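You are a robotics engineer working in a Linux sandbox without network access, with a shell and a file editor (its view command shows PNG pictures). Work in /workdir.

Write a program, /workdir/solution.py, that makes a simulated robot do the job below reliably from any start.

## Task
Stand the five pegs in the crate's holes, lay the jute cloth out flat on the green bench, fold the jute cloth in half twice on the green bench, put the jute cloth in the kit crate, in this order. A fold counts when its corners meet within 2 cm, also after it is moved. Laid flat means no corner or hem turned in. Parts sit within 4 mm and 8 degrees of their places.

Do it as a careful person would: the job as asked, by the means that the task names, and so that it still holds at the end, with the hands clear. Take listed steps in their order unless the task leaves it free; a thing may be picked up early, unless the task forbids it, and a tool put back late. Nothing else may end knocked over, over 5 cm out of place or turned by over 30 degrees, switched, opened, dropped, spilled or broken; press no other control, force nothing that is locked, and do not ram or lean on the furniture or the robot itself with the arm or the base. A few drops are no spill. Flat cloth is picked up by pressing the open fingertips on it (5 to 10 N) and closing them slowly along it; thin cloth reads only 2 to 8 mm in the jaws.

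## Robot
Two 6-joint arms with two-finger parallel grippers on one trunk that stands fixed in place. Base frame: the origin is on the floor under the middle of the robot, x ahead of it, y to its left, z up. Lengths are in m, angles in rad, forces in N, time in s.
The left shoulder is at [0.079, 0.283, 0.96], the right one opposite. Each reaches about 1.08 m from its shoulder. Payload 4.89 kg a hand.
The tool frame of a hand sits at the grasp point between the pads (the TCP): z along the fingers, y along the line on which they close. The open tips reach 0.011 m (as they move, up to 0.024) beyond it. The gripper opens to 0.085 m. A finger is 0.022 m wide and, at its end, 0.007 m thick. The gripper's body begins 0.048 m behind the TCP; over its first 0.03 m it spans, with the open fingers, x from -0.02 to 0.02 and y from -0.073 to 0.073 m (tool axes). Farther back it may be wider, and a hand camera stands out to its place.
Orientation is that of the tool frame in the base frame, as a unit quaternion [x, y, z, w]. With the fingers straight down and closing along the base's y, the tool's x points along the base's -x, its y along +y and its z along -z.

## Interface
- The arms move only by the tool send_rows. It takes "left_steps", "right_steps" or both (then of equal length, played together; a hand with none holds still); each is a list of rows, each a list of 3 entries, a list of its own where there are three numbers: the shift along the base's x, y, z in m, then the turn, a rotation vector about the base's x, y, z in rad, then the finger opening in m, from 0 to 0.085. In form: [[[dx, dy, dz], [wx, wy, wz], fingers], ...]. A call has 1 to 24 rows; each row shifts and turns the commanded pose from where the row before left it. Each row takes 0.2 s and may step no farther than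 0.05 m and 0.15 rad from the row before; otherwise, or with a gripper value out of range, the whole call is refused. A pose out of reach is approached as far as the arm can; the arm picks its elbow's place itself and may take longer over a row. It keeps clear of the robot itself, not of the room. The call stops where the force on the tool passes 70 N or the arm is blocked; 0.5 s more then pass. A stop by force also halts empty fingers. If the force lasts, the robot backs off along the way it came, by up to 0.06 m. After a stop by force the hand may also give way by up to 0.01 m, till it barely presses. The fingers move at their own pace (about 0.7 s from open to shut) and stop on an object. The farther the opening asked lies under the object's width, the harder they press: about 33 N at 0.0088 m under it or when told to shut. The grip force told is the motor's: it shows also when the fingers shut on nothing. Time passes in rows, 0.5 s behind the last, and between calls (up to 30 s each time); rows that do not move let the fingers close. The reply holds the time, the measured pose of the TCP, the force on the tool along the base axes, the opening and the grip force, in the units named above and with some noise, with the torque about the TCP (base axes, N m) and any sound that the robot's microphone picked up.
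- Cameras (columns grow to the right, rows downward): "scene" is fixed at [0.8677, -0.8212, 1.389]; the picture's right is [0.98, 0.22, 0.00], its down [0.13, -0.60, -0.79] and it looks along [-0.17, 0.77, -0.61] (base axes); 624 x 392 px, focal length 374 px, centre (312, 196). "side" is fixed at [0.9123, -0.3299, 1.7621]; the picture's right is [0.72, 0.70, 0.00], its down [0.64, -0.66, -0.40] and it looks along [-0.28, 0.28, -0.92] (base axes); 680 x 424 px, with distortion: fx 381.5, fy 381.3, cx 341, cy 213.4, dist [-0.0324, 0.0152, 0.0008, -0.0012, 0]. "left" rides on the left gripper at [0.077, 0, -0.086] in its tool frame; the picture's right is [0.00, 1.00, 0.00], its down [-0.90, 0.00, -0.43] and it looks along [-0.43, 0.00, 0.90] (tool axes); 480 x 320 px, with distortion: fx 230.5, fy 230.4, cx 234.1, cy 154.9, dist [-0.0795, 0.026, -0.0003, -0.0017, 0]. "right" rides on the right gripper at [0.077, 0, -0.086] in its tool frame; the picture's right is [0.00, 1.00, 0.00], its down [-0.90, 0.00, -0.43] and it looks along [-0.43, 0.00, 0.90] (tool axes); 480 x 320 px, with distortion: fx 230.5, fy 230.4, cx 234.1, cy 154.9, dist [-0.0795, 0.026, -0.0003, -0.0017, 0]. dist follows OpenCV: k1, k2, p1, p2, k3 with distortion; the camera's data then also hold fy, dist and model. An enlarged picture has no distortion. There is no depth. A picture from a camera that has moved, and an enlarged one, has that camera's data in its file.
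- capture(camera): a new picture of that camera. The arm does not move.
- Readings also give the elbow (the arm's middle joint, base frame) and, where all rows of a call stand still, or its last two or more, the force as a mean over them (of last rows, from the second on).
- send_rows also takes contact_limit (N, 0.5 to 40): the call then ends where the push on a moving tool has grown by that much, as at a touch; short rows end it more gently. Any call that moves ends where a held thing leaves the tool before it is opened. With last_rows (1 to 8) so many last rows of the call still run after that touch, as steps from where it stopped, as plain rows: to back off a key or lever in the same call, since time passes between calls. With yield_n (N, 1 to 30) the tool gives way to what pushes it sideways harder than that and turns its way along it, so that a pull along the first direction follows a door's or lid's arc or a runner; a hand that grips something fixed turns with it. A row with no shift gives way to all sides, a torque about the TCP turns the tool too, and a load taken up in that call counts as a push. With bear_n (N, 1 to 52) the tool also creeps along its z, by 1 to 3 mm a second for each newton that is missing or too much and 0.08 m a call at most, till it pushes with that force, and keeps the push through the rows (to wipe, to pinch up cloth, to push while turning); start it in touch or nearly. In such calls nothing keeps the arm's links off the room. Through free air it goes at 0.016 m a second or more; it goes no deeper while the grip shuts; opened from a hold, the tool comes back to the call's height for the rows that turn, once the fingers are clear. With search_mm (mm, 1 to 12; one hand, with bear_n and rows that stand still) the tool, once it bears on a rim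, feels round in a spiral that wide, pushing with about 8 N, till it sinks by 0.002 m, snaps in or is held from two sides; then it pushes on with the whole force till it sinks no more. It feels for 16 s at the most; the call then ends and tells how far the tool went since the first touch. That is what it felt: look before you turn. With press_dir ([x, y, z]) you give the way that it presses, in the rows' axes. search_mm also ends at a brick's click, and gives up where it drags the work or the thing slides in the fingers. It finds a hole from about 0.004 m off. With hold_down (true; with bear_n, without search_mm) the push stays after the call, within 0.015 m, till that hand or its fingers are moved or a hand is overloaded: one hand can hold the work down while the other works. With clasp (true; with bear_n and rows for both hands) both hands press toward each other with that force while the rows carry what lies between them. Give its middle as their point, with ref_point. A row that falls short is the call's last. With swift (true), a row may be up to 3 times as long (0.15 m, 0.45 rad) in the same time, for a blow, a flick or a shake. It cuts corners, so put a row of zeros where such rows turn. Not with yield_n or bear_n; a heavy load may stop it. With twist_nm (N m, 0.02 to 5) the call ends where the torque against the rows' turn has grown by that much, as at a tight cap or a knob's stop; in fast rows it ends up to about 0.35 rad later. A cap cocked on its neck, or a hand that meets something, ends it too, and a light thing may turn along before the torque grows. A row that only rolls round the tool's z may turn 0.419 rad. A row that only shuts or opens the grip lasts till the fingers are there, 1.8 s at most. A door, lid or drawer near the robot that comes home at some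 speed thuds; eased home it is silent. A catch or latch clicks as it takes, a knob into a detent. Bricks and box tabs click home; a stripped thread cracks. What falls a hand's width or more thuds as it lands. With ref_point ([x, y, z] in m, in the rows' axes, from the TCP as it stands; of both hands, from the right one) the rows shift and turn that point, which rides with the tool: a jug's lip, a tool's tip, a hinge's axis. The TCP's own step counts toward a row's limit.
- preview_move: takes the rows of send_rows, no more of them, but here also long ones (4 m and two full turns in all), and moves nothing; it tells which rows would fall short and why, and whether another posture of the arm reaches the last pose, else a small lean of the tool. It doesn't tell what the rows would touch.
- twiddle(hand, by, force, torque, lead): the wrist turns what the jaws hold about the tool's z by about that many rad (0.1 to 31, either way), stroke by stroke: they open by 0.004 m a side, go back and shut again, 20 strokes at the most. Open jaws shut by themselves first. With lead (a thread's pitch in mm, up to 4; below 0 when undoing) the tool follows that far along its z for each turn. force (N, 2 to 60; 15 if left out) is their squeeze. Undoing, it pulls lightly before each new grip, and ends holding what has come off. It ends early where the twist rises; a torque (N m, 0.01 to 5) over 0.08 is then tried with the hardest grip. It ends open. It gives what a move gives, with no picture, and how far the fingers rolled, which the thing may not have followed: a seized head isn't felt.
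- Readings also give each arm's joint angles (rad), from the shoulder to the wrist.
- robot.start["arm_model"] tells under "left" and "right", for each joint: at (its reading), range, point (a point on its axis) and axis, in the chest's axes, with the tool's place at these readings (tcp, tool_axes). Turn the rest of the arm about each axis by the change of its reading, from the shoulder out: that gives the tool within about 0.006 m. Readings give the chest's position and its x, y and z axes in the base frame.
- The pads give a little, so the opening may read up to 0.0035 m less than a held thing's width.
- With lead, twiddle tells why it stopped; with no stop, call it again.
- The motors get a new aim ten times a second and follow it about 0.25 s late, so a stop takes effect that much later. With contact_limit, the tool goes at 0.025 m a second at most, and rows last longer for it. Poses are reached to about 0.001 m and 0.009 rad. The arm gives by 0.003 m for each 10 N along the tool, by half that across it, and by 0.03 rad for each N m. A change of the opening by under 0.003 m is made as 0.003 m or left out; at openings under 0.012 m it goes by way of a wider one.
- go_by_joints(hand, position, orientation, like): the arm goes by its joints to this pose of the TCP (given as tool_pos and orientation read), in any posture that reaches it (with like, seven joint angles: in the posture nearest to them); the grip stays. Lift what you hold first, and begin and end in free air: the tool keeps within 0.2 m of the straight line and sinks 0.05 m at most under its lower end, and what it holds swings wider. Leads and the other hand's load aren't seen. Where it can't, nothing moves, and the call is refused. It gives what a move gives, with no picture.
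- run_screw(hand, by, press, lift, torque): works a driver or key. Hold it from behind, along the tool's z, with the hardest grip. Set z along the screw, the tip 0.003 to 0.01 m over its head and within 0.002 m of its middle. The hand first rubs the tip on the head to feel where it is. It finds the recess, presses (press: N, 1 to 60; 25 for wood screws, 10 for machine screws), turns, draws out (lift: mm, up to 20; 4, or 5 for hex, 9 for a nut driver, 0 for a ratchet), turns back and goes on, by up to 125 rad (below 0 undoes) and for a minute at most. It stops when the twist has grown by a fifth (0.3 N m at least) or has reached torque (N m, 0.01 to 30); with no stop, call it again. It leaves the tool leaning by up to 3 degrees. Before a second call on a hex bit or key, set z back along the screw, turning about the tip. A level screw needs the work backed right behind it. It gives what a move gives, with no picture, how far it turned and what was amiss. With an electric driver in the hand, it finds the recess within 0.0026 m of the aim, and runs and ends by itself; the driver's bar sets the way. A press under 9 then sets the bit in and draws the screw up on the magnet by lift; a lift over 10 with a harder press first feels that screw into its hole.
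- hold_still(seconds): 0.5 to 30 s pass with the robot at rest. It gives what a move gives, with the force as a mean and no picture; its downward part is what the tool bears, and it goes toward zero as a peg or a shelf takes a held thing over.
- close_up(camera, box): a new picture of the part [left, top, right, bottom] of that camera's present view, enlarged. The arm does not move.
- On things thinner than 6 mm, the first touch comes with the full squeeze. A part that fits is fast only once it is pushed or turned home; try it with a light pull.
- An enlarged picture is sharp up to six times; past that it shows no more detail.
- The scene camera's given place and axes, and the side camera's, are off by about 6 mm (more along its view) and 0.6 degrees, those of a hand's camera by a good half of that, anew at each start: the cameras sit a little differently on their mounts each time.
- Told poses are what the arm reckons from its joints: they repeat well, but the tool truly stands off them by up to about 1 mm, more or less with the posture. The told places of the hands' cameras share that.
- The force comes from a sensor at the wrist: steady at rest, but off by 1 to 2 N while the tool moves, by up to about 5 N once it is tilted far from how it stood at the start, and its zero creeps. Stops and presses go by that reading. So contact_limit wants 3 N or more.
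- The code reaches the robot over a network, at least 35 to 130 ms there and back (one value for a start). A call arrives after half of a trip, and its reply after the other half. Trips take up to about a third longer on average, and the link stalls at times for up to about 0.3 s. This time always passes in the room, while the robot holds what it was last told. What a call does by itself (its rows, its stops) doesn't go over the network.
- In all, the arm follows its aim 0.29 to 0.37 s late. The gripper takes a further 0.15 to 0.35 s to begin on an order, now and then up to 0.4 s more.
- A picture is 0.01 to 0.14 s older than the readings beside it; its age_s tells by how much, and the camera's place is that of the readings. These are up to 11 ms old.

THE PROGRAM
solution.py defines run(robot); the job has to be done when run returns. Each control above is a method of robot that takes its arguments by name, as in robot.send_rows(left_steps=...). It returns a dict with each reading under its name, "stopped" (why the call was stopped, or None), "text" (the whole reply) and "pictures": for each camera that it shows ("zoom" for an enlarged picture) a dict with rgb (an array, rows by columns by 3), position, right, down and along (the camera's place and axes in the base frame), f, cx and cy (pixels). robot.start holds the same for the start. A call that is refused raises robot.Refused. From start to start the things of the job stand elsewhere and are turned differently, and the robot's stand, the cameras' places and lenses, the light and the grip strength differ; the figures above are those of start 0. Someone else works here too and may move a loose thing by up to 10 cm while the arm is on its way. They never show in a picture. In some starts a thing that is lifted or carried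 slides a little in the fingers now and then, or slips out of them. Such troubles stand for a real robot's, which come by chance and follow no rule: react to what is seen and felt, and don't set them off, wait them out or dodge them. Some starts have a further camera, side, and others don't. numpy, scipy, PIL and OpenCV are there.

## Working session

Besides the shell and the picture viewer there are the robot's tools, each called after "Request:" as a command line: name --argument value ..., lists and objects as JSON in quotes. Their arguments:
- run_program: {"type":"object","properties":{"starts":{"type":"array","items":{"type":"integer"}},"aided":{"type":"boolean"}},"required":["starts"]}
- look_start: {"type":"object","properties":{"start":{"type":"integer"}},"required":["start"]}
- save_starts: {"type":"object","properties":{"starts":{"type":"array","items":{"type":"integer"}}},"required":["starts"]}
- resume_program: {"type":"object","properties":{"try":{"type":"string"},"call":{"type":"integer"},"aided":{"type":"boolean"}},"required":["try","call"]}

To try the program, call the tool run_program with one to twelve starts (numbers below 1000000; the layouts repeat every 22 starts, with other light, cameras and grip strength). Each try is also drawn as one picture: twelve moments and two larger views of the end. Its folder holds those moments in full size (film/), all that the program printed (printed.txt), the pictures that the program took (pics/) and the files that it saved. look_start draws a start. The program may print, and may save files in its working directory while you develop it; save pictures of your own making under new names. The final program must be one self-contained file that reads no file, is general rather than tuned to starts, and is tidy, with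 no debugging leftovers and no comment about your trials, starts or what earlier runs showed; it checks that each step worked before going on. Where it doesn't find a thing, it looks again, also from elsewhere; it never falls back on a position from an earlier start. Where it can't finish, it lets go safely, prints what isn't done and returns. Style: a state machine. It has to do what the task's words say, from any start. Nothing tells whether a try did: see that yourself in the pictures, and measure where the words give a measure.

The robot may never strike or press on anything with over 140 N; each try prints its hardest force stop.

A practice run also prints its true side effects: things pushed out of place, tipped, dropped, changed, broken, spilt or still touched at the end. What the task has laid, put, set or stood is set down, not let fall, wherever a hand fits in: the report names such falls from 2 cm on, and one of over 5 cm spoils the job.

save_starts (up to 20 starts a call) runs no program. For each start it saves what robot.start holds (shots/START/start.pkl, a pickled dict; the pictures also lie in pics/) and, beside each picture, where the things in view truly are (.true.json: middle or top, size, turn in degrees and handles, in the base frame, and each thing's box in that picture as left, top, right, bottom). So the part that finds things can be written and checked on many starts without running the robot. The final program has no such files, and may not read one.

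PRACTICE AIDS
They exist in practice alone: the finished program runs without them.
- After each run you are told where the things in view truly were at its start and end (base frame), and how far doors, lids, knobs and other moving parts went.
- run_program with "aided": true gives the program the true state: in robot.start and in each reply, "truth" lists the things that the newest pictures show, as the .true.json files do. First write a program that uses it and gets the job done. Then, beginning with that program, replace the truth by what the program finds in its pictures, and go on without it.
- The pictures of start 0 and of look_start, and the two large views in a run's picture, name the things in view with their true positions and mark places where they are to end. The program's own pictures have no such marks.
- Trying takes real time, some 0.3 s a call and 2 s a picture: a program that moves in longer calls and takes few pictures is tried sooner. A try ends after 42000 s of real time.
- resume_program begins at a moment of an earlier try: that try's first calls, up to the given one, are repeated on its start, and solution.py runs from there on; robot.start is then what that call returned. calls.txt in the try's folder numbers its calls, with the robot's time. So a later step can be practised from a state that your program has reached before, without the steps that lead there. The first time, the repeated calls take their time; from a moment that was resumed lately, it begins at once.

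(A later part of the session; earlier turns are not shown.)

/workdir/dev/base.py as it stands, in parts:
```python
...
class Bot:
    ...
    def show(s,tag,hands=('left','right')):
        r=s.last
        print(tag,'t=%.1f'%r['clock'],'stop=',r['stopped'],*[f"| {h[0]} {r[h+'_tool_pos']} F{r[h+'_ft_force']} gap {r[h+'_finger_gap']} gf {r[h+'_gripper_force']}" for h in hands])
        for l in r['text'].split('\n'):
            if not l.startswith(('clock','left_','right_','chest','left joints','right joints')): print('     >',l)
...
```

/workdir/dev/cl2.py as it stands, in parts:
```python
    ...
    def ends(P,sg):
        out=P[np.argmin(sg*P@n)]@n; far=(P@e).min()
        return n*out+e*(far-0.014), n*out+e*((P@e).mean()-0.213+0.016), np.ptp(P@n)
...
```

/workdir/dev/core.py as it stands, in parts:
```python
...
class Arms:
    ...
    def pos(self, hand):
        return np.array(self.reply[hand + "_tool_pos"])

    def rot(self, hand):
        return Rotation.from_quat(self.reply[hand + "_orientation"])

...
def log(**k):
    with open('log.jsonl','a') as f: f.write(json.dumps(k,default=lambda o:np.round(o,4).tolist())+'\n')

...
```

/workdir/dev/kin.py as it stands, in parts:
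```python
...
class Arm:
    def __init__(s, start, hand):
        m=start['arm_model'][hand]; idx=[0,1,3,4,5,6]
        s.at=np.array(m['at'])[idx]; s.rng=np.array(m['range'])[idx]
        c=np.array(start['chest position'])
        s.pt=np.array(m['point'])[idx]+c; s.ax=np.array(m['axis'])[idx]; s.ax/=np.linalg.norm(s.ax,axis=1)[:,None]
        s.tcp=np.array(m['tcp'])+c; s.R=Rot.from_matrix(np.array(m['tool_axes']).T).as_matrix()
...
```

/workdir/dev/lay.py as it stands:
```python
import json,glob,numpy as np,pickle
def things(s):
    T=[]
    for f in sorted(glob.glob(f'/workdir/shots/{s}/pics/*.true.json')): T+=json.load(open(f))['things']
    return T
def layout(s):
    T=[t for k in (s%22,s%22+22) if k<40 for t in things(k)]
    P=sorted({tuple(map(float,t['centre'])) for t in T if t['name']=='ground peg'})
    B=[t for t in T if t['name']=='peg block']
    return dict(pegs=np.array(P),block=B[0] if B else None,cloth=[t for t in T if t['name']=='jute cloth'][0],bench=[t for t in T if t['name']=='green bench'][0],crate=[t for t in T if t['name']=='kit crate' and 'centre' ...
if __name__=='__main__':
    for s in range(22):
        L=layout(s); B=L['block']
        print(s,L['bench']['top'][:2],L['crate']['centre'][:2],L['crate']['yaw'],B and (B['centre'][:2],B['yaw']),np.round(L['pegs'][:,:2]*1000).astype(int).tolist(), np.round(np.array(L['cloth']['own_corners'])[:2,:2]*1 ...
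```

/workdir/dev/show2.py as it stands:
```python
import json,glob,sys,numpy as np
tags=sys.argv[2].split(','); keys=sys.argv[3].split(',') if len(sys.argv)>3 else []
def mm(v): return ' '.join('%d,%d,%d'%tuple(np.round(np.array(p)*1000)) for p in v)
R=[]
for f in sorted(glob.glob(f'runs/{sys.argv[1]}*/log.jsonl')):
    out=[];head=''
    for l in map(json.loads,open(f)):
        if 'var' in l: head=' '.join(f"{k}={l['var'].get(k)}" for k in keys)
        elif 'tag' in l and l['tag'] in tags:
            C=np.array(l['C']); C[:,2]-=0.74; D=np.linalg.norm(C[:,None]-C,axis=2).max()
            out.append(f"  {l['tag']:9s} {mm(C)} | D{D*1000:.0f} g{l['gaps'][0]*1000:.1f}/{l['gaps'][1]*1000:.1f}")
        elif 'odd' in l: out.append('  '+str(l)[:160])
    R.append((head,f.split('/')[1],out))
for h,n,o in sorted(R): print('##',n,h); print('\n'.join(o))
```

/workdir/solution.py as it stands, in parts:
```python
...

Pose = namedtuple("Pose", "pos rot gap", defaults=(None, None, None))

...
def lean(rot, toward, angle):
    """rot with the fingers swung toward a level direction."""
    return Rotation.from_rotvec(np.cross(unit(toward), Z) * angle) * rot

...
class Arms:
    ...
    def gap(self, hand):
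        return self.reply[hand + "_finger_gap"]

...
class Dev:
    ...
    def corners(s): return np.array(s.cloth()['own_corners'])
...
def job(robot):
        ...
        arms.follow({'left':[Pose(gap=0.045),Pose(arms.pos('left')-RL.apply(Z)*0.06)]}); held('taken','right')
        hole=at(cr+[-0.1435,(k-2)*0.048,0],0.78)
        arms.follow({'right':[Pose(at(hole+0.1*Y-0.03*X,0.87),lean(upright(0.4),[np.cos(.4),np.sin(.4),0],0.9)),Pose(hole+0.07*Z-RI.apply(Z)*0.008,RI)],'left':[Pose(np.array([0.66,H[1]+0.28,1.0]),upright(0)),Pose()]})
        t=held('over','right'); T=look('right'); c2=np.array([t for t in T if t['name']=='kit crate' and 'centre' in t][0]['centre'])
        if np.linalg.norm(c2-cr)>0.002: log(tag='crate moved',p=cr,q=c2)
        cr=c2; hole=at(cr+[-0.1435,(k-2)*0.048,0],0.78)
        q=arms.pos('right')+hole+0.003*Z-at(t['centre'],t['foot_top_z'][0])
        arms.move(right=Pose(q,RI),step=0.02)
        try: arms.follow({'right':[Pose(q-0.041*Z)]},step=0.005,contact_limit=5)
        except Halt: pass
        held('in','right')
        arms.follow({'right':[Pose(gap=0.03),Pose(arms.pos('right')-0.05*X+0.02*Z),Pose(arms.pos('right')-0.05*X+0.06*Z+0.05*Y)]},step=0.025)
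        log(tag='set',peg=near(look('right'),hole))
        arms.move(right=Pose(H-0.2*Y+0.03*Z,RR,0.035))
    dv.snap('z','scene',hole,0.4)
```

View /tmp/m.png

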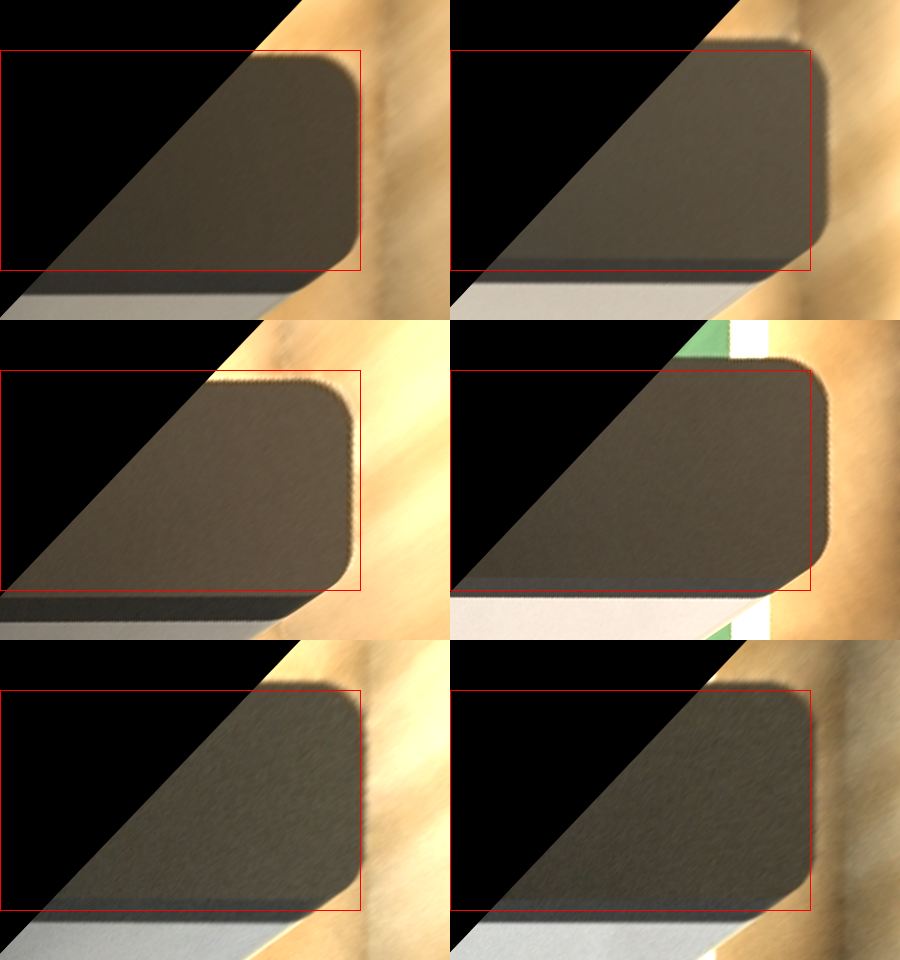

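```bash
mkdir -p /workdir/src; cd /workdir; cat > src/a_head.py <<'E'
"""Stands five pegs in the crate's holes, spreads the jute cloth, folds it twice and lays it in the crate.

The left hand draws each peg by its head and passes it to the right hand, which sets it.  The cloth is
slid a little over the bench's front edge whenever it has to be lifted, so that the jaws can take it by
its faces without curling a corner.  Every place comes from the pictures of the two hand cameras.
"""
from collections import Counter, namedtuple

import cv2
import numpy as np
from scipy import ndimage, optimize
from scipy.spatial.transform import Rotation

HANDS = ("left", "right")
X, Y, Z = np.eye(3)

# Sizes of the robot and of the things, in metres.
FULL_GAP = 0.085
TIP = 0.024
PEG_COUNT = 5
PEG_LENGTH, HEAD_RADIUS, HEAD_THICKNESS = 0.106, 0.012, 0.010
HOLE_RADIUS, HOLE_PITCH, HOLE_DEPTH = 0.0052, 0.048, 0.035
RAIL_HEIGHT = 0.040
CLOTH_WIDTH, CLOTH_LENGTH = 0.347, 0.432


def unit(v):
    return np.asarray(v, float) / np.linalg.norm(v)


def at(point, z):
    return np.array([point[0], point[1], z], float)


def heading(v):
    return float(np.arctan2(v[1], v[0]))


def distance(a, b):
    return np.linalg.norm(np.subtract(a, b), axis=-1)

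E
cat > src/b_view.py <<'E'

class View:
    """A picture with its camera; mount is the camera's shift and turn from its told place, in its own axes."""

    def __init__(self, picture, mount=np.zeros(6)):
        told = np.array([picture["right"], picture["down"], picture["along"]], float)
        self.rgb = np.asarray(picture["rgb"], np.float32)
        self.pos = np.asarray(picture["position"], float) + mount[:3] @ told
        self.axes = Rotation.from_rotvec(mount[3:]).as_matrix().T @ told
        self.focus = np.array([picture["f"], picture.get("fy", picture["f"])], float)
        self.centre = np.array([picture["cx"], picture["cy"]], float) - 0.5
        self.dist = np.array(picture.get("dist", np.zeros(5)), float)

    def pixels(self, points):
        local = (points - self.pos) @ self.axes.T
        x, y = np.moveaxis(local[..., :2] / np.maximum(local[..., 2:], 1e-3), -1, 0)
        k1, k2, p1, p2, k3 = self.dist
        r2 = np.minimum(x * x + y * y, 3.0)
        radial = 1 + r2 * (k1 + r2 * (k2 + r2 * k3))
        bent = np.stack([x * radial + 2 * p1 * x * y + p2 * (r2 + 2 * x * x),
                         y * radial + 2 * p2 * x * y + p1 * (r2 + 2 * y * y)], -1)
        return np.clip(bent, -9, 9) * self.focus + self.centre

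    def rays(self, pixels):
        plain = ((np.asarray(pixels, float) - self.centre) / self.focus).reshape(-1, 1, 2)
        straight = cv2.undistortPoints(plain, np.eye(3), self.dist).reshape(-1, 2)
        rays = np.c_[straight, np.ones(len(straight))] @ self.axes
        return (rays / np.linalg.norm(rays, axis=1, keepdims=True)).reshape(np.shape(pixels)[:-1] + (3,))

    def on_level(self, pixels, z):
        rays = self.rays(pixels)
        return self.pos + rays * (z - self.pos[2]) / rays[..., 2:]

    def colours(self, points):
        """The colour at a two-dimensional array of points; black where they are out of the picture."""
        return cv2.remap(self.rgb, self.pixels(points).astype(np.float32), None, cv2.INTER_LINEAR)


def mount_error(picture, pos, rot):
    """How the hand's camera sits off its told place, from the outline of the fully open pads."""
    stretches = (((-0.011, 0, -0.012), (-0.011, 0, 0.006), (-1, 0, 0)),
                 ((-0.006, 0, 0.0112), (0.006, 0, 0.0112), (0, 0, 1)),
                 ((0.0103, 0.001, 0.0093), (0.0103, 0.006, 0.0093), (0.4, 0, 0.3)))
    inner, outer = (pos + rot.apply([(point + Y * FULL_GAP / 2 + side * np.array(out)) * (1, finger, 1)
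                                     for first, last, out in stretches for finger in (-1, 1)
                                     for point in np.linspace(first, last, 10)]) for side in (-0.001, 0.001))

    def contrast(view, shifts):
        moved = -shifts[:, None] @ view.axes
        step = np.abs(view.colours(inner + moved) - view.colours(outer + moved)).sum(-1)
        return np.sqrt(step).sum(-1)

    def mount(values):
        return np.r_[values[:3], 0, 0, 20 * values[3]]

    shifts = np.mgrid[-11:12, -11:12, -11:12].reshape(3, -1).T * 0.001
    rough = np.r_[shifts[np.argmax(contrast(View(picture), shifts))], 0]
    fit = optimize.minimize(lambda values: -contrast(View(picture, mount(values)), np.zeros((1, 3)))[0], rough,
                            method="Nelder-Mead",
                            options={"initial_simplex": rough + 0.0005 * np.eye(5, 4), "xatol": 2e-5, "fatol": 0.1})
    return mount(fit.x)

E
cat > /tmp/t1.py <<'E'
import sys,glob,json,time,pickle
exec(open('/workdir/src/a_head.py').read()+open('/workdir/src/b_view.py').read())
np.set_printoptions(precision=2,suppress=True,linewidth=200)
def load(path):
    p=json.load(open(path+'.json')); p['rgb']=cv2.imread(path+'.png')[:,:,::-1].copy(); return p
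def blob(v,P):
    u,w=v.pixels(P); g=v.rgb[:,:,0].astype(float)
    r=int(0.012*v.focus[0]/np.linalg.norm(P-v.pos))+2
    for it in range(3):
        a,b=int(round(u)),int(round(w)); W=g[b-r:b+r+1,a-r:a+r+1]; bg=np.median(W)
        m=np.clip(((bg-W)/(bg-W.min())-0.25)/0.3,0,1); yy,xx=np.mgrid[-r:r+1,-r:r+1]; m*=xx**2+yy**2<=r*r
        u,w=a+(m*xx).sum()/m.sum(),b+(m*yy).sum()/m.sum(); r=int(0.008*v.focus[0]/np.linalg.norm(P-v.pos))+2
    return u,w
def tool_of(p):
    A=np.array([p['right'],p['down'],p['along']]); al=unit([-0.43,0,0.9028]); A0=np.array([[0,1,0],[-al[2],0,al[0]],al])
    R=Rotation.from_matrix(A.T@A0); return np.array(p['position'])-R.apply([0.0775,0.0003,-0.0867]),R
H0=np.array([[0.6765,-0.37+k*0.048,0.78] for k in range(-2,3)])
for s in (0,2,5):
    fs=sorted(glob.glob(f'/workdir/runs/017_start{s}/pics/*_right.png'))[2:9]
    pics=[load(f[:-4]) for f in fs]
    for p in pics: 
        t=time.time(); m=mount_error(p,*tool_of(p)); print(s,m[:3]*1000,np.degrees(m[5]).round(2),'%.1fs'%(time.time()-t))
    m=mount_error(pics[0],*tool_of(pics[0]))
    for p in pics:
        v=View(p,m); e=(v.on_level(np.array([blob(v,h) for h in H0]),0.78)-H0)[:,:2]*1000; print('   ',e.mean(0),np.abs(e).max(0))
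E
python3 /tmp/t1.py
```

```text
0 [ 1.15 -1.62  1.51] 0.37 0.2s
0 [ 1.13 -1.22  1.67] 0.3 0.2s
0 [ 0.95 -1.58  1.61] 0.12 0.2s
0 [ 1.09 -1.68  1.76] 0.3 0.2s
0 [ 1.06 -1.56  1.57] 0.32 0.2s
0 [ 1.2  -1.68  1.47] 0.39 0.2s
0 [ 1.19 -1.67  1.82] 0.32 0.2s
    [-0.33 -0.09] [0.51 0.52]
    [-0.79 -0.29] [0.96 1.06]
    [0.51 0.2 ] [0.78 0.55]
    [ 0.1  -0.83] [0.24 1.17]
    [ 0.72 -0.87] [0.95 1.31]
    [-0.06 -0.27] [0.35 0.46]
    [-0.69 -0.67] [0.82 1.07]
2 [-5.87  2.59  5.29] -0.1 0.2s
2 [-5.86  2.6   5.4 ] -0.08 0.2s
2 [-5.74  2.45  5.27] 0.06 0.2s
2 [-5.83  2.57  5.26] -0.08 0.3s
2 [-5.84  2.56  5.13] -0.07 0.2s
2 [-5.83  2.59  5.22] -0.06 0.2s
2 [-5.78  2.57  5.3 ] -0.07 0.2s
    [0.93 0.06] [0.99 0.3 ]
    [ 1.05 -0.15] [1.24 0.35]
    [ 0.85 -0.13] [1.   0.33]
    [0.96 0.08] [1.05 0.22]
    [0.71 0.65] [1.17 3.26]
    [ 1.09 -0.4 ] [1.28 0.46]
    [ 1.38 -0.1 ] [1.54 0.13]
5 [-1.77 -1.14  4.15] -0.14 0.2s
5 [-1.83  2.08 -1.64] -0.1 0.2s
5 [-1.68 -1.48  4.39] -0.06 0.1s
5 [-1.83 -1.54  4.12] -0.06 0.1s
5 [-1.87 -1.48  4.45] -0.09 0.2s
5 [-1.71 -1.44  4.58] -0.06 0.2s
5 [-1.79 -1.44  4.45] -0.13 0.1s
    [-0.99  0.74] [1.17 1.49]
    [2.25 2.36] [15.89  6.83]
    [-0.31  0.81] [0.57 1.4 ]
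    [-0.66  0.28] [0.92 0.77]
    [-0.02  0.16] [0.25 0.67]
    [-0.7   1.23] [0.91 1.49]
    [-1.15  0.83] [1.52 1.11]
```

```bash
cd /workdir; cat > dev/h.py <<'E'
import sys,glob,json,time,pickle,os
sys.path.insert(0,'/workdir/dev')
exec(''.join(open(f).read() for f in sorted(glob.glob('/workdir/src/[a-z]_*.py'))))
np.set_printoptions(precision=2,suppress=True,linewidth=200)
from lay import layout
def load(path):
    p=json.load(open(path+'.json')); p['rgb']=cv2.imread(path+'.png')[:,:,::-1].copy(); return p
def tool_of(p):
    A=np.array([p['right'],p['down'],p['along']]); al=unit([-0.43,0,0.9028]); A0=np.array([[0,1,0],[-al[2],0,al[0]],al])
    R=Rotation.from_matrix(A.T@A0); return np.array(p['position'])-R.apply([0.0775,0.0003,-0.0867]),R
def start(s): return pickle.load(open(f'/workdir/shots/{s}/start.pkl','rb'))
def sview(S,h):
    p=S['pictures'][h]; return View(p,mount_error(p,np.array(S[h+'_tool_pos']),Rotation.from_quat(S[h+'_orientation'])))
def tile(ims,cols,out='/tmp/m.png'):
    H=max(i.shape[0] for i in ims); W=max(i.shape[1] for i in ims); res=[]
    for i in ims:
        c=np.zeros((H,W,3),np.uint8); c[:i.shape[0],:i.shape[1]]=np.clip(i,0,255); res.append(c)
    while len(res)%cols: res.append(np.zeros_like(res[0]))
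    cv2.imwrite(out,np.vstack([np.hstack(res[i:i+cols]) for i in range(0,len(res),cols)])[:,:,::-1])
E
cat > /tmp/t2.py <<'E'
exec(open('/workdir/dev/h.py').read())
rows={k:[] for k in ('bench','cloth','rail','floor','block','peg')}; M=[]; ims=[]
for s in range(40):
    S=start(s); L=layout(s); c=np.array(L['crate']['centre']); C=np.array(L['cloth']['own_corners'])
    for h in HANDS:
        v=sview(S,h); M.append((v.pos-S['pictures'][h]['position'])@v.axes.T)
        if s<12 or s in (21,23,30): ims.append(cv2.resize(v.rgb,None,fx=.6,fy=.6,interpolation=cv2.INTER_AREA))
        n=np.cross(unit(C[0]-C[1]),Z)
        P=dict(cloth=C[0]+np.linspace(.1,.9,20)[:,None]*(C[1]-C[0])+0.02*n,rail=at(c,0.78)-0.13*X+np.linspace(-.1,.1,20)[:,None]*Y,
          bench=np.array(L['bench']['top'])-0.262*X+np.linspace(-.6,.6,40)[:,None]*Y,peg=L['pegs']+0.05*Z)
        if L['block']: P['block']=at(L['block']['centre'],0.775)+np.linspace(-.05,.05,10)[:,None]*X
        for k,p in P.items():
            uv=v.pixels(p); ok=(uv[:,0]>3)&(uv[:,0]<476)&(uv[:,1]>3)&(uv[:,1]<185)
            if ok.sum()>=3:
                col=v.colours(p[None])[0][ok]; r,g,b=np.median(col,0); rows[k].append([np.log(r/g),np.log((b+1)/g),g,s,HANDS.index(h)])
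for k,r in rows.items():
    if r: r=np.array(r); print(k,len(r),'a',np.percentile(r[:,0],[0,10,50,90,100]),'b',np.percentile(r[:,1],[0,10,50,90,100]),'G',np.percentile(r[:,2],[0,10,50,90,100]))
M=np.array(M)*1000; print(np.median(M,0),M.std(0),np.abs(M).max(0))
tile(ims,6)
E
python3 /tmp/t2.py
```

```text
bench 73 a [-0.5  -0.39 -0.33 -0.27 -0.15] b [-0.46 -0.37 -0.3  -0.25 -0.19] G [ 89.32 112.92 135.   155.29 189.93]
cloth 68 a [0.02 0.13 0.2  0.27 0.36] b [-0.59 -0.51 -0.44 -0.36 -0.25] G [100.73 128.51 150.35 176.75 222.17]
rail 32 a [-0.11  0.05  0.08  0.15  0.23] b [-0.32 -0.25 -0.17 -0.12 -0.09] G [171.44 181.62 208.16 235.2  251.76]
block 15 a [0.27 0.31 0.36 0.39 0.4 ] b [-1.08 -0.94 -0.52 -0.45 -0.44] G [ 68.11  70.49  79.55  96.15 121.71]
peg 3 a [0.16 0.17 0.18 0.21 0.21] b [-1.75 -1.72 -1.63 -1.61 -1.61] G [154.85 156.52 163.23 188.83 195.23]
[-0.51  0.48  1.34] [2.2  2.16 3.6 ] [ 5.71  5.9  10.54]
```

View /tmp/m.png

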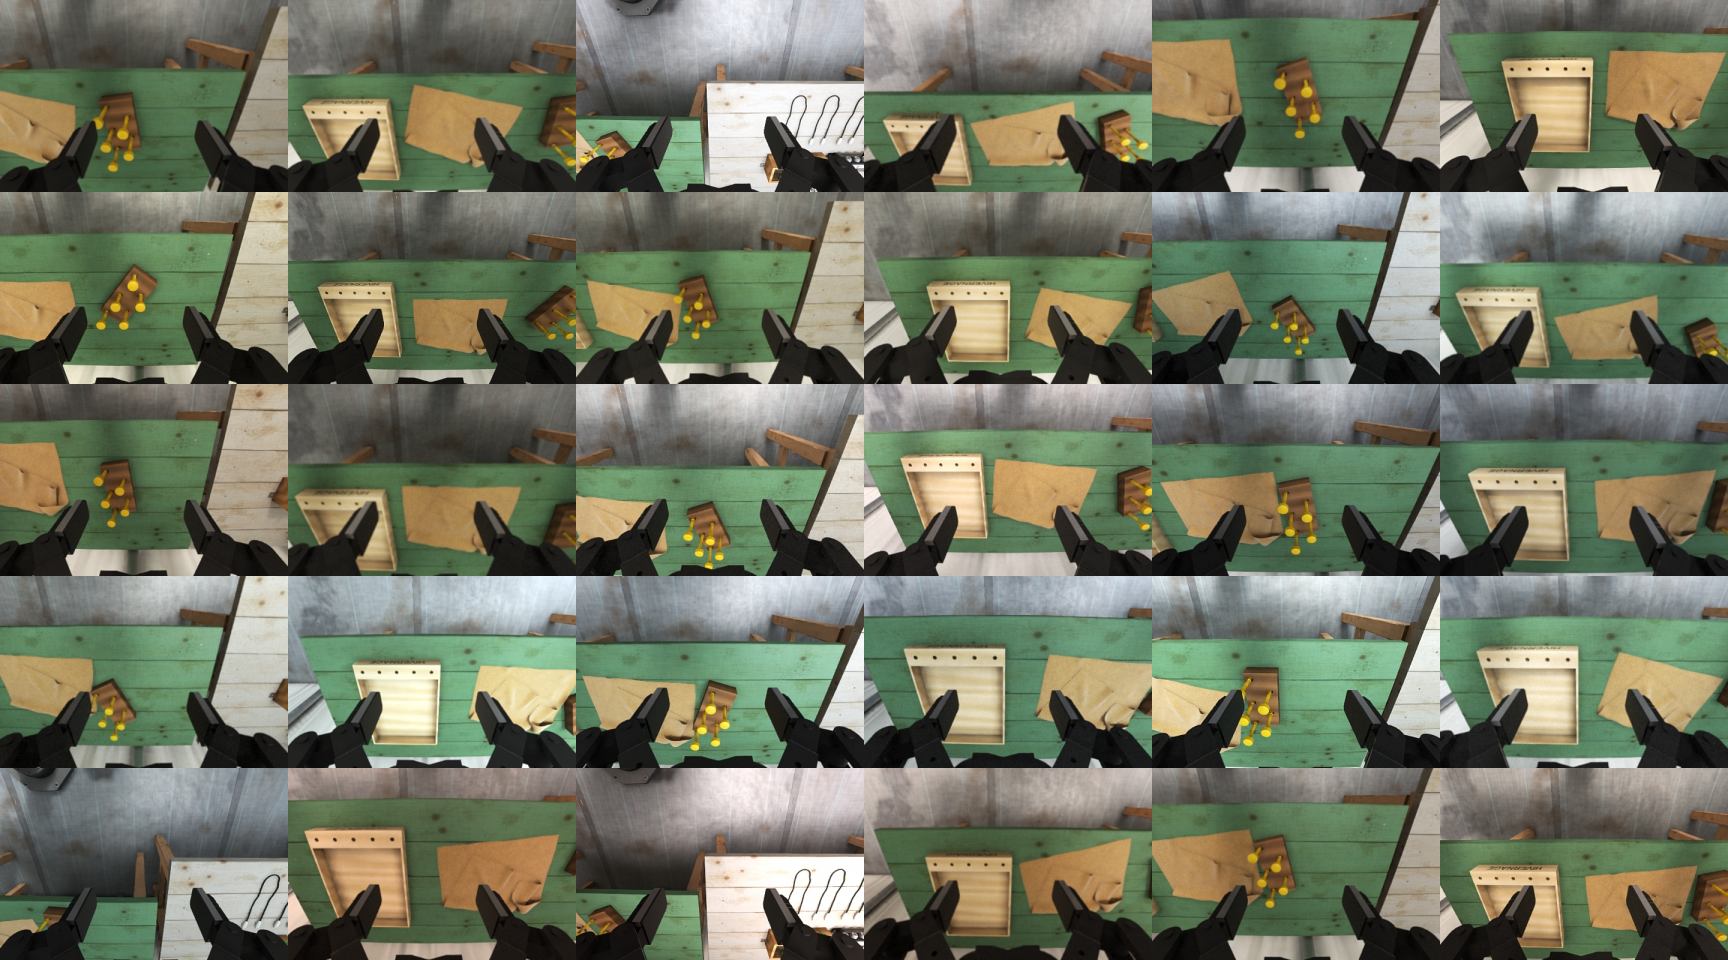

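```bash
cd /workdir; python3 dev/show2.py 015 slid0,face0,laid,flat,slid1,half1,over1,folded,slid2,pinched2,over2,folded2 mode | head -54; sed -n 8,15p dev/cl1.py
```

```text
## 015_start13 mode=nat
  slid0     566,149,-6 566,-193,-5 603,-92,2 719,57,3 | D342 g0.0/0.0
  face0     565,148,11 565,-194,9 603,-92,2 719,57,3 | D342 g2.1/2.3
  laid      995,151,46 995,-192,46 604,-203,1 604,150,3 | D529 g1.6/1.6
  flat      1039,156,1 1041,-198,1 604,-203,1 604,150,3 | D564 g36.8/36.8
  slid1     1000,162,1 1002,-194,1 566,-196,-9 565,155,-7 | D563 g0.0/0.0
  half1     618,162,1 618,-192,2 855,-191,171 855,153,172 | D458 g1.6/1.6
  over1     616,163,1 618,-192,2 627,-188,36 626,160,35 | D355 g1.6/1.6
  folded    616,163,1 618,-193,1 617,-192,2 619,163,5 | D356 g14.7/14.7
  slid2     566,163,-9 567,-193,-6 565,-192,-5 566,163,-1 | D356 g0.0/0.0
  pinched2  562,162,12 571,-190,-2 570,-189,-1 564,162,12 | D352 g2.8/9.2
  over2     568,-193,19 573,-191,-7 571,-190,-6 570,-187,18 | D27 g2.3/8.7
  folded2   561,-194,0 566,-191,-6 565,-190,-6 564,-192,-4 | D8 g14.5/44.9
  {'t': 97.0, 'odd': ['stopped in row 2 (right hand): the held thing left the tool; the commanded pose is now the measured one']}
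## 015_start25 mode=nat
  slid0     567,152,-5 565,-190,-6 603,-89,2 717,61,3 | D342 g0.0/0.0
  face0     565,151,9 565,-190,10 603,-90,2 717,61,3 | D341 g2.4/2.4
  laid      995,151,45 995,-190,48 603,-204,1 602,150,3 | D531 g1.7/1.7
  flat      1039,155,1 1040,-198,1 603,-204,1 603,150,3 | D565 g36.7/36.7
  slid1     1001,163,1 1003,-193,1 567,-196,-8 565,155,-6 | D563 g0.0/0.0
  half1     612,161,1 612,-194,2 854,-191,170 853,153,169 | D459 g1.9/1.7
  over1     611,161,1 612,-194,2 621,-189,35 621,158,35 | D355 g1.9/1.7
  folded    611,161,1 612,-194,1 612,-193,3 614,161,4 | D355 g14.9/14.9
  slid2     566,161,-10 566,-194,-6 565,-193,-5 566,160,-1 | D355 g0.0/0.0
  pinched2  560,159,12 571,-192,-2 570,-191,-1 563,158,12 | D351 g2.9/9.6
  over2     566,-195,21 573,-193,-7 571,-192,-6 568,-188,19 | D29 g2.9/9.1
  folded2   559,-195,-1 566,-193,-6 565,-192,-5 563,-193,-5 | D9 g14.9/45.1
  {'t': 118.0, 'odd': ['right hand out of reach, approached as far as the arm can: row 23 (row 23: joint 3 at its end (1 is at the shoulder); short by 0.011 m and
## 015_start3 mode=nat
  slid0     567,151,-5 565,-191,-5 604,-90,2 718,61,3 | D342 g0.0/0.0
  face0     566,150,10 565,-191,10 603,-90,2 718,61,3 | D341 g2.1/2.1
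  laid      994,152,46 994,-191,48 603,-202,1 603,151,3 | D529 g1.6/1.6
  flat      1040,156,1 1040,-198,1 603,-202,1 604,151,3 | D565 g36.9/36.9
  slid1     1001,163,1 1002,-194,1 566,-196,-7 565,155,-7 | D564 g0.0/0.0
  half1     616,161,1 617,-193,2 854,-191,172 855,152,172 | D458 g1.6/1.6
  over1     615,162,1 617,-193,2 625,-188,37 624,158,37 | D355 g1.6/1.6
  folded    615,162,1 617,-193,1 615,-192,3 617,161,5 | D355 g14.8/14.8
  slid2     566,162,-10 567,-193,-4 564,-192,-3 565,161,-2 | D355 g0.0/0.0
  pinched2  559,159,13 571,-192,-1 569,-191,0 560,159,13 | D351 g2.3/10.4
  over2     564,-194,21 574,-195,-7 571,-195,-7 565,-187,20 | D30 g2.3/9.9
  folded2   558,-195,-4 566,-195,-7 564,-194,-7 561,-191,-8 | D9 g14.3/45.2
  {'t': 122.3, 'odd': ['right hand out of reach, approached as far as the arm can: row 23 (row 23: joint 3 at its end (1 is at the shoulder); short by 0.019 m and
## 015_start35 mode=nat
  slid0     566,149,-6 566,-194,-5 604,-92,2 719,57,3 | D343 g0.0/0.0
  face0     564,148,11 566,-193,10 603,-92,2 718,57,3 | D341 g2.0/2.0
  laid      995,151,47 993,-190,47 602,-200,1 604,152,4 | D529 g1.7/1.7
  flat      1039,156,1 1040,-197,1 603,-200,1 604,152,4 | D563 g36.7/36.7
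  slid1     1001,161,1 1001,-195,1 565,-195,-9 565,155,-6 | D563 g0.0/0.0
  half1     617,162,1 616,-192,2 854,-191,171 854,151,172 | D458 g1.7/1.7
  over1     616,162,1 616,-192,2 625,-188,37 625,158,37 | D354 g1.7/1.7
  folded    616,162,1 616,-192,1 615,-192,3 618,162,5 | D354 g14.8/14.8
  slid2     566,162,-10 566,-192,-5 565,-192,-4 565,161,-2 | D354 g0.0/0.0
  pinched2  561,159,12 571,-190,-1 570,-190,0 562,159,13 | D349 g2.5/10.1
  over2     567,-194,20 573,-194,-6 572,-194,-5 567,-187,19 | D27 g2.5/10.1
def edge_spots(A,B,sd=0.014):
    e=unit(at(A-B,0)); n=np.cross(e,Z); yaw=heading(n)
    return {'left':(A-e*sd,n,yaw+np.pi/2),'right':(B+e*sd,n,yaw-np.pi/2)}

def pair(arms,yc,w,way,step=0.045):
    """way: list of (x,z,lean,gap) for the fingertips"""
    return arms.follow({h:[by_tips([x,yc+sg*w/2,z],lean(upright(sg*np.pi/2),X,t),g) for x,z,t,g in way] for h,sg in (('left',1),('right',-1))},step)
```

```bash
cd /workdir; cat > src/a_head.py <<'E'
"""Stands five pegs in the crate's holes, spreads the jute cloth, folds it twice and lays it in the crate.

The left hand draws each peg by its head and passes it to the right hand, which sets it.  Whenever the
cloth has to be lifted it is first slid a little over the bench's front edge, so that the jaws can take
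it by its faces without curling a corner.  Every place comes from the pictures of the two hand cameras;
the bench is taken to stand square to the robot.
"""
import re
from collections import Counter, namedtuple
from itertools import combinations

import cv2
import numpy as np
from scipy import ndimage, optimize
from scipy.spatial.transform import Rotation

HANDS = ("left", "right")
SIDE = {"left": 1, "right": -1}
X, Y, Z = np.eye(3)

# Sizes of the robot and of the things, in metres.
FULL_GAP = 0.085
ARM_LENGTH, WRIST_OFFSET, WRIST_LINK, HAND_LENGTH = 0.805, 0.133, 0.1, 0.242
PEG_COUNT = 5
PEG_SPAN = 0.101  # from the middle of the head to the tip
HOLE_PITCH, HOLE_DEPTH, RAIL_HEIGHT = 0.048, 0.035, 0.040
HEAD_HEIGHT = RAIL_HEIGHT - HOLE_DEPTH + PEG_SPAN  # over the bench, in the block as in the crate
CRATE_LENGTH, CRATE_WIDTH, RAIL_WIDTH, CRATE_WALL = 0.33, 0.24, 0.044, 0.006
CLOTH_LENGTH, CLOTH_WIDTH = 0.436, 0.355

# How things are held: lengths in metres, angles in radians.
HEAD_PITCH = 0.3  # between the left hand and a peg that it draws
SHAFT_PITCH = 0.9  # between the right hand and a peg that it sets
SHAFT_GRIP = 0.045  # from the head to the right hand's grip
EDGE_PITCH = 1.15  # of a hand that takes cloth at the bench's edge
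OVERHANG = 0.027
HEM_INSET = 0.013  # from the cloth's side to the middle of a finger


class Setback(Exception):
    """A step did not work out; the job looks again and goes on from what it finds."""


def unit(v):
    return np.asarray(v, float) / np.linalg.norm(v)


def at(point, z):
    return np.array([point[0], point[1], z], float)


def heading(v):
    return float(np.arctan2(v[1], v[0]))


def distance(a, b):
    return np.linalg.norm(np.subtract(a, b), axis=-1)


def nearest(points, goal, within):
    """The point nearest to goal, or None if none is that near."""
    return min((p for p in points if distance(p, goal) < within), key=lambda p: distance(p, goal), default=None)

E
cat > src/b_view.py <<'E'

# ---------------------------------------------------------------- cameras

class View:
    """A picture with its camera.

    mount is the camera's shift and turn from its told place, in its own axes.  Colours are given
    relative to green, the bench's colour in this camera, which takes out the light and the colour cast.
    """

    def __init__(self, picture, mount=np.zeros(6), green=1.0):
        told = np.array([picture["right"], picture["down"], picture["along"]], float)
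        self.rgb = (np.asarray(picture["rgb"]) / green).astype(np.float32)
        self.pos = np.asarray(picture["position"], float) + mount[:3] @ told
        self.axes = Rotation.from_rotvec(mount[3:]).as_matrix().T @ told
        self.focus = np.array([picture["f"], picture.get("fy", picture["f"])], float)
        self.centre = np.array([picture["cx"], picture["cy"]], float) - 0.5
        self.dist = picture.get("dist", np.zeros(5))

    def pixels(self, points):
        local = (points - self.pos) @ self.axes.T
        x, y = np.moveaxis(local[..., :2] / np.maximum(local[..., 2:], 1e-3), -1, 0)
        k1, k2, p1, p2, k3 = self.dist
        r2 = np.minimum(x * x + y * y, 3.0)
        radial = 1 + r2 * (k1 + r2 * (k2 + r2 * k3))
        bent = np.stack([x * radial + 2 * p1 * x * y + p2 * (r2 + 2 * x * x),
                         y * radial + 2 * p2 * x * y + p1 * (r2 + 2 * y * y)], -1)
        return np.clip(bent, -9, 9) * self.focus + self.centre

    def colours(self, points):
        """The colours at a two-dimensional array of points; black where they are out of the picture."""
        return cv2.remap(self.rgb, self.pixels(points).astype(np.float32), None, cv2.INTER_LINEAR)

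    def ray(self, point):
        return self.pos, unit(point - self.pos)

    def hide_fingers(self, pos, rot):
        """Blacks out the corners of the picture in which the fully open fingers stand."""
        tips = pos + rot.apply([(0.012, side * (FULL_GAP / 2 - 0.006), 0.012) for side in (-1, 1)])
        (left, row), (right, _) = self.pixels(tips).astype(int)
        self.rgb[row:, :left] = self.rgb[row:, right:] = 0


def mount_error(picture, pos, rot):
    """How a hand's camera sits off its told place, from the outline of the fully open pads."""
    stretches = (((-0.011, 0, -0.012), (-0.011, 0, 0.006), (-1, 0, 0)),
                 ((-0.006, 0, 0.0112), (0.006, 0, 0.0112), (0, 0, 1)),
                 ((0.0103, 0.001, 0.0093), (0.0103, 0.006, 0.0093), (0.4, 0, 0.3)))
    inner, outer = (pos + rot.apply([(point + Y * FULL_GAP / 2 + side * np.array(out)) * (1, finger, 1)
                                     for first, last, out in stretches for finger in (-1, 1)
                                     for point in np.linspace(first, last, 10)]) for side in (-0.001, 0.001))

    def contrast(view, shifts):
        moved = -shifts[:, None] @ view.axes
        step = np.abs(view.colours(inner + moved) - view.colours(outer + moved)).sum(-1)
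        return np.sqrt(step).sum(-1)

    def mount(values):
        return np.r_[values[:3], 0, 0, 20 * values[3]]

    shifts = np.mgrid[-9:10, -9:10, -14:15].reshape(3, -1).T * 0.001
    rough = np.r_[shifts[np.argmax(contrast(View(picture), shifts))], 0]
    fit = optimize.minimize(lambda values: -contrast(View(picture, mount(values)), np.zeros((1, 3)))[0], rough,
                            method="Nelder-Mead",
                            options={"initial_simplex": rough + 0.0005 * np.eye(5, 4), "xatol": 2e-5, "fatol": 0.1})
    return mount(fit.x)


def bench_green(pictures):
    pixels = np.concatenate([np.reshape(p["rgb"], (-1, 3)) for p in pictures]).astype(float)
    green = pixels[pixels[:, 1] > 1.12 * np.maximum(pixels[:, 0], pixels[:, 2]) + 3]
    if len(green) < len(pixels) / 50:
        raise Setback("the green bench is not in sight")
    return np.median(green, axis=0)

E
cat > src/c_see.py <<'E'

# ---------------------------------------------------------------- finding things

def tints(colours):
    """Red and blue relative to green, and the brightness; all three are 1 on the bench."""
    red, green, blue = np.moveaxis(colours + 0.05, -1, 0)
    return red / green, blue / green, green / 1.05


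def is_bench(colours):
    red, blue, bright = tints(colours)
    return (red < 1.18) & (blue < 1.17) & (blue > 0.7) & (bright > 0.2)


def is_yellow(colours):
    red, blue, _ = tints(colours)
    return (red > 1.25) & (blue < 0.58)


def is_brown(colours):
    red, blue, _ = tints(colours)
    return (red > 1.3) & (blue > 0.55) & (blue < 1.1)


def is_dark_wood(colours):
    red, _, bright = tints(colours)
    return is_brown(colours) & (red > 2.1 * np.sqrt(bright))


def disc(radius):
    return cv2.getStructuringElement(cv2.MORPH_ELLIPSE, (2 * radius + 1,) * 2)


def morph(mask, how, radius):
    return cv2.morphologyEx(mask.astype(np.uint8), how, disc(radius)) > 0


def regions(mask):
    """The connected parts of a mask as index arrays, largest first."""
    labels, _ = ndimage.label(mask)
    return sorted(ndimage.value_indices(labels, ignore_value=0).values(), key=lambda cells: -len(cells[0]))


def level_grid(middle, half_x, half_y):
    """The points of a level rectangle, a millimetre apart, with x along the first axis."""
    x, y = np.arange(-half_x, half_x, 0.001), np.arange(-half_y, half_y, 0.001)
    return middle + x[:, None, None] * X + y[None, :, None] * Y


def find_front(view, middle):
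    """The x of the bench's front edge, near middle; None if it does not show."""
    points = level_grid(middle, 0.2, 0.25)
    colours = view.colours(points)
    parts = regions(morph(is_bench(colours), cv2.MORPH_OPEN, 3))
    if not parts:
        return None
    rows, columns = parts[0]
    first = ndimage.minimum(rows, columns, np.unique(columns))
    row = int(np.median(first))
    if row < 10 or np.mean(np.abs(first - row) < 4) < 0.4 or not colours[row - 10, len(colours[0]) // 2].any():
        return None
    return points[row, 0, 0] - 0.0005


def find_holes(view, middle, half_x, half_y):
    """Middles of the round dark spots in pale wood, on the level of middle."""
    points = level_grid(middle, half_x, half_y)
    colours = view.colours(points)
    shade = np.log(colours[..., 0] + 0.1)
    ring = disc(10) - np.pad(disc(8), 2)
    rim = cv2.erode(ndimage.gaussian_filter(shade, 1), ring)
    deep = (rim - ndimage.gaussian_filter(shade, 2) > 0.15) & (rim > 0.15)
    holes = []
    for cells in regions(deep):
        hole = points[cells].mean(0)
        near = distance(points, hole) < 0.009
        weight = np.clip((np.percentile(shade[near], 70) - shade[near] - 0.08) / 0.15, 0, 1)
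        if weight.sum() > 30:
            holes.append(np.average(points[near], axis=0, weights=weight))
    return holes


def find_heads(view, middle, half_x, half_y):
    """Middles of the heads of standing pegs, on the level of middle."""
    points = level_grid(middle, half_x, half_y)
    room = ndimage.distance_transform_edt(is_yellow(view.colours(points)))
    return [np.average(points[cells], axis=0, weights=room[cells] - 9) for cells in regions(room > 9.5)]


def find_row(points, slack, within):
    """Five evenly spaced places from right to left with one of the points at each; None if there are none."""
    rows = []
    for first, last in combinations(sorted(points, key=lambda p: p[1]), 2):
        if abs(distance(first, last) / (HOLE_PITCH * (PEG_COUNT - 1)) - 1) < slack:
            found = [nearest(points, place, within) for place in np.linspace(first, last, PEG_COUNT)]
            if all(p is not None for p in found):
                steps = np.arange(PEG_COUNT)
                step, start = np.polyfit(steps, found, 1)
                row = start + steps[:, None] * step
                rows.append((distance(row, found).sum(), row))
    return min(rows, key=lambda r: r[0])[1] if rows else None


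def find_tip(view, peg):
    """The ray to the tip of a held peg that is about where peg (head, tip) says; None if it does not show."""
    axis, sight = unit(peg[1] - peg[0]), unit(peg[1] - view.pos)
    side = unit(np.cross(axis, sight))
    ahead = np.cross(sight, side)
    along, across = np.arange(-0.016, 0.025, 0.00025), np.arange(-0.012, 0.012, 0.00025)
    points = peg[1] + along[:, None, None] * ahead + across[None, :, None] * side
    parts = [cells for cells in regions(is_yellow(view.colours(points))) if cells[0].min() == 0]
    if not parts or not 20 < parts[0][0].max() < len(along) - 2:
        return None
    rows, columns = parts[0]
    end = along[rows.max()] - 0.002 * abs(axis @ sight)
    return view.ray(peg[1] + end * ahead + across[columns[rows > rows.max() - 16]].mean() * side)


def find_lying(view, middle, half_x, half_y):
    """Head and tip of each yellow thing that looks like a single peg lying on the level of middle."""
    points = level_grid(middle, half_x, half_y)
    yellow = is_yellow(view.colours(points))
    room = ndimage.distance_transform_edt(yellow)
    pegs = []
    for cells in regions(yellow):
        spots = points[cells]
        if not 350 < len(spots) < 2000:
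            continue
        axis = np.linalg.eigh(np.cov(spots.T))[1][:, -1]
        along, across = (spots - spots.mean(0)) @ np.array([axis, np.cross(Z, axis)]).T @ np.eye(2)[:, :1], None
        along, across = along[:, 0], (spots - spots.mean(0)) @ np.cross(Z, axis)
        if np.ptp(across[along > along.max() - 0.015]) > np.ptp(across[along < along.min() + 0.015]):
            along = -along
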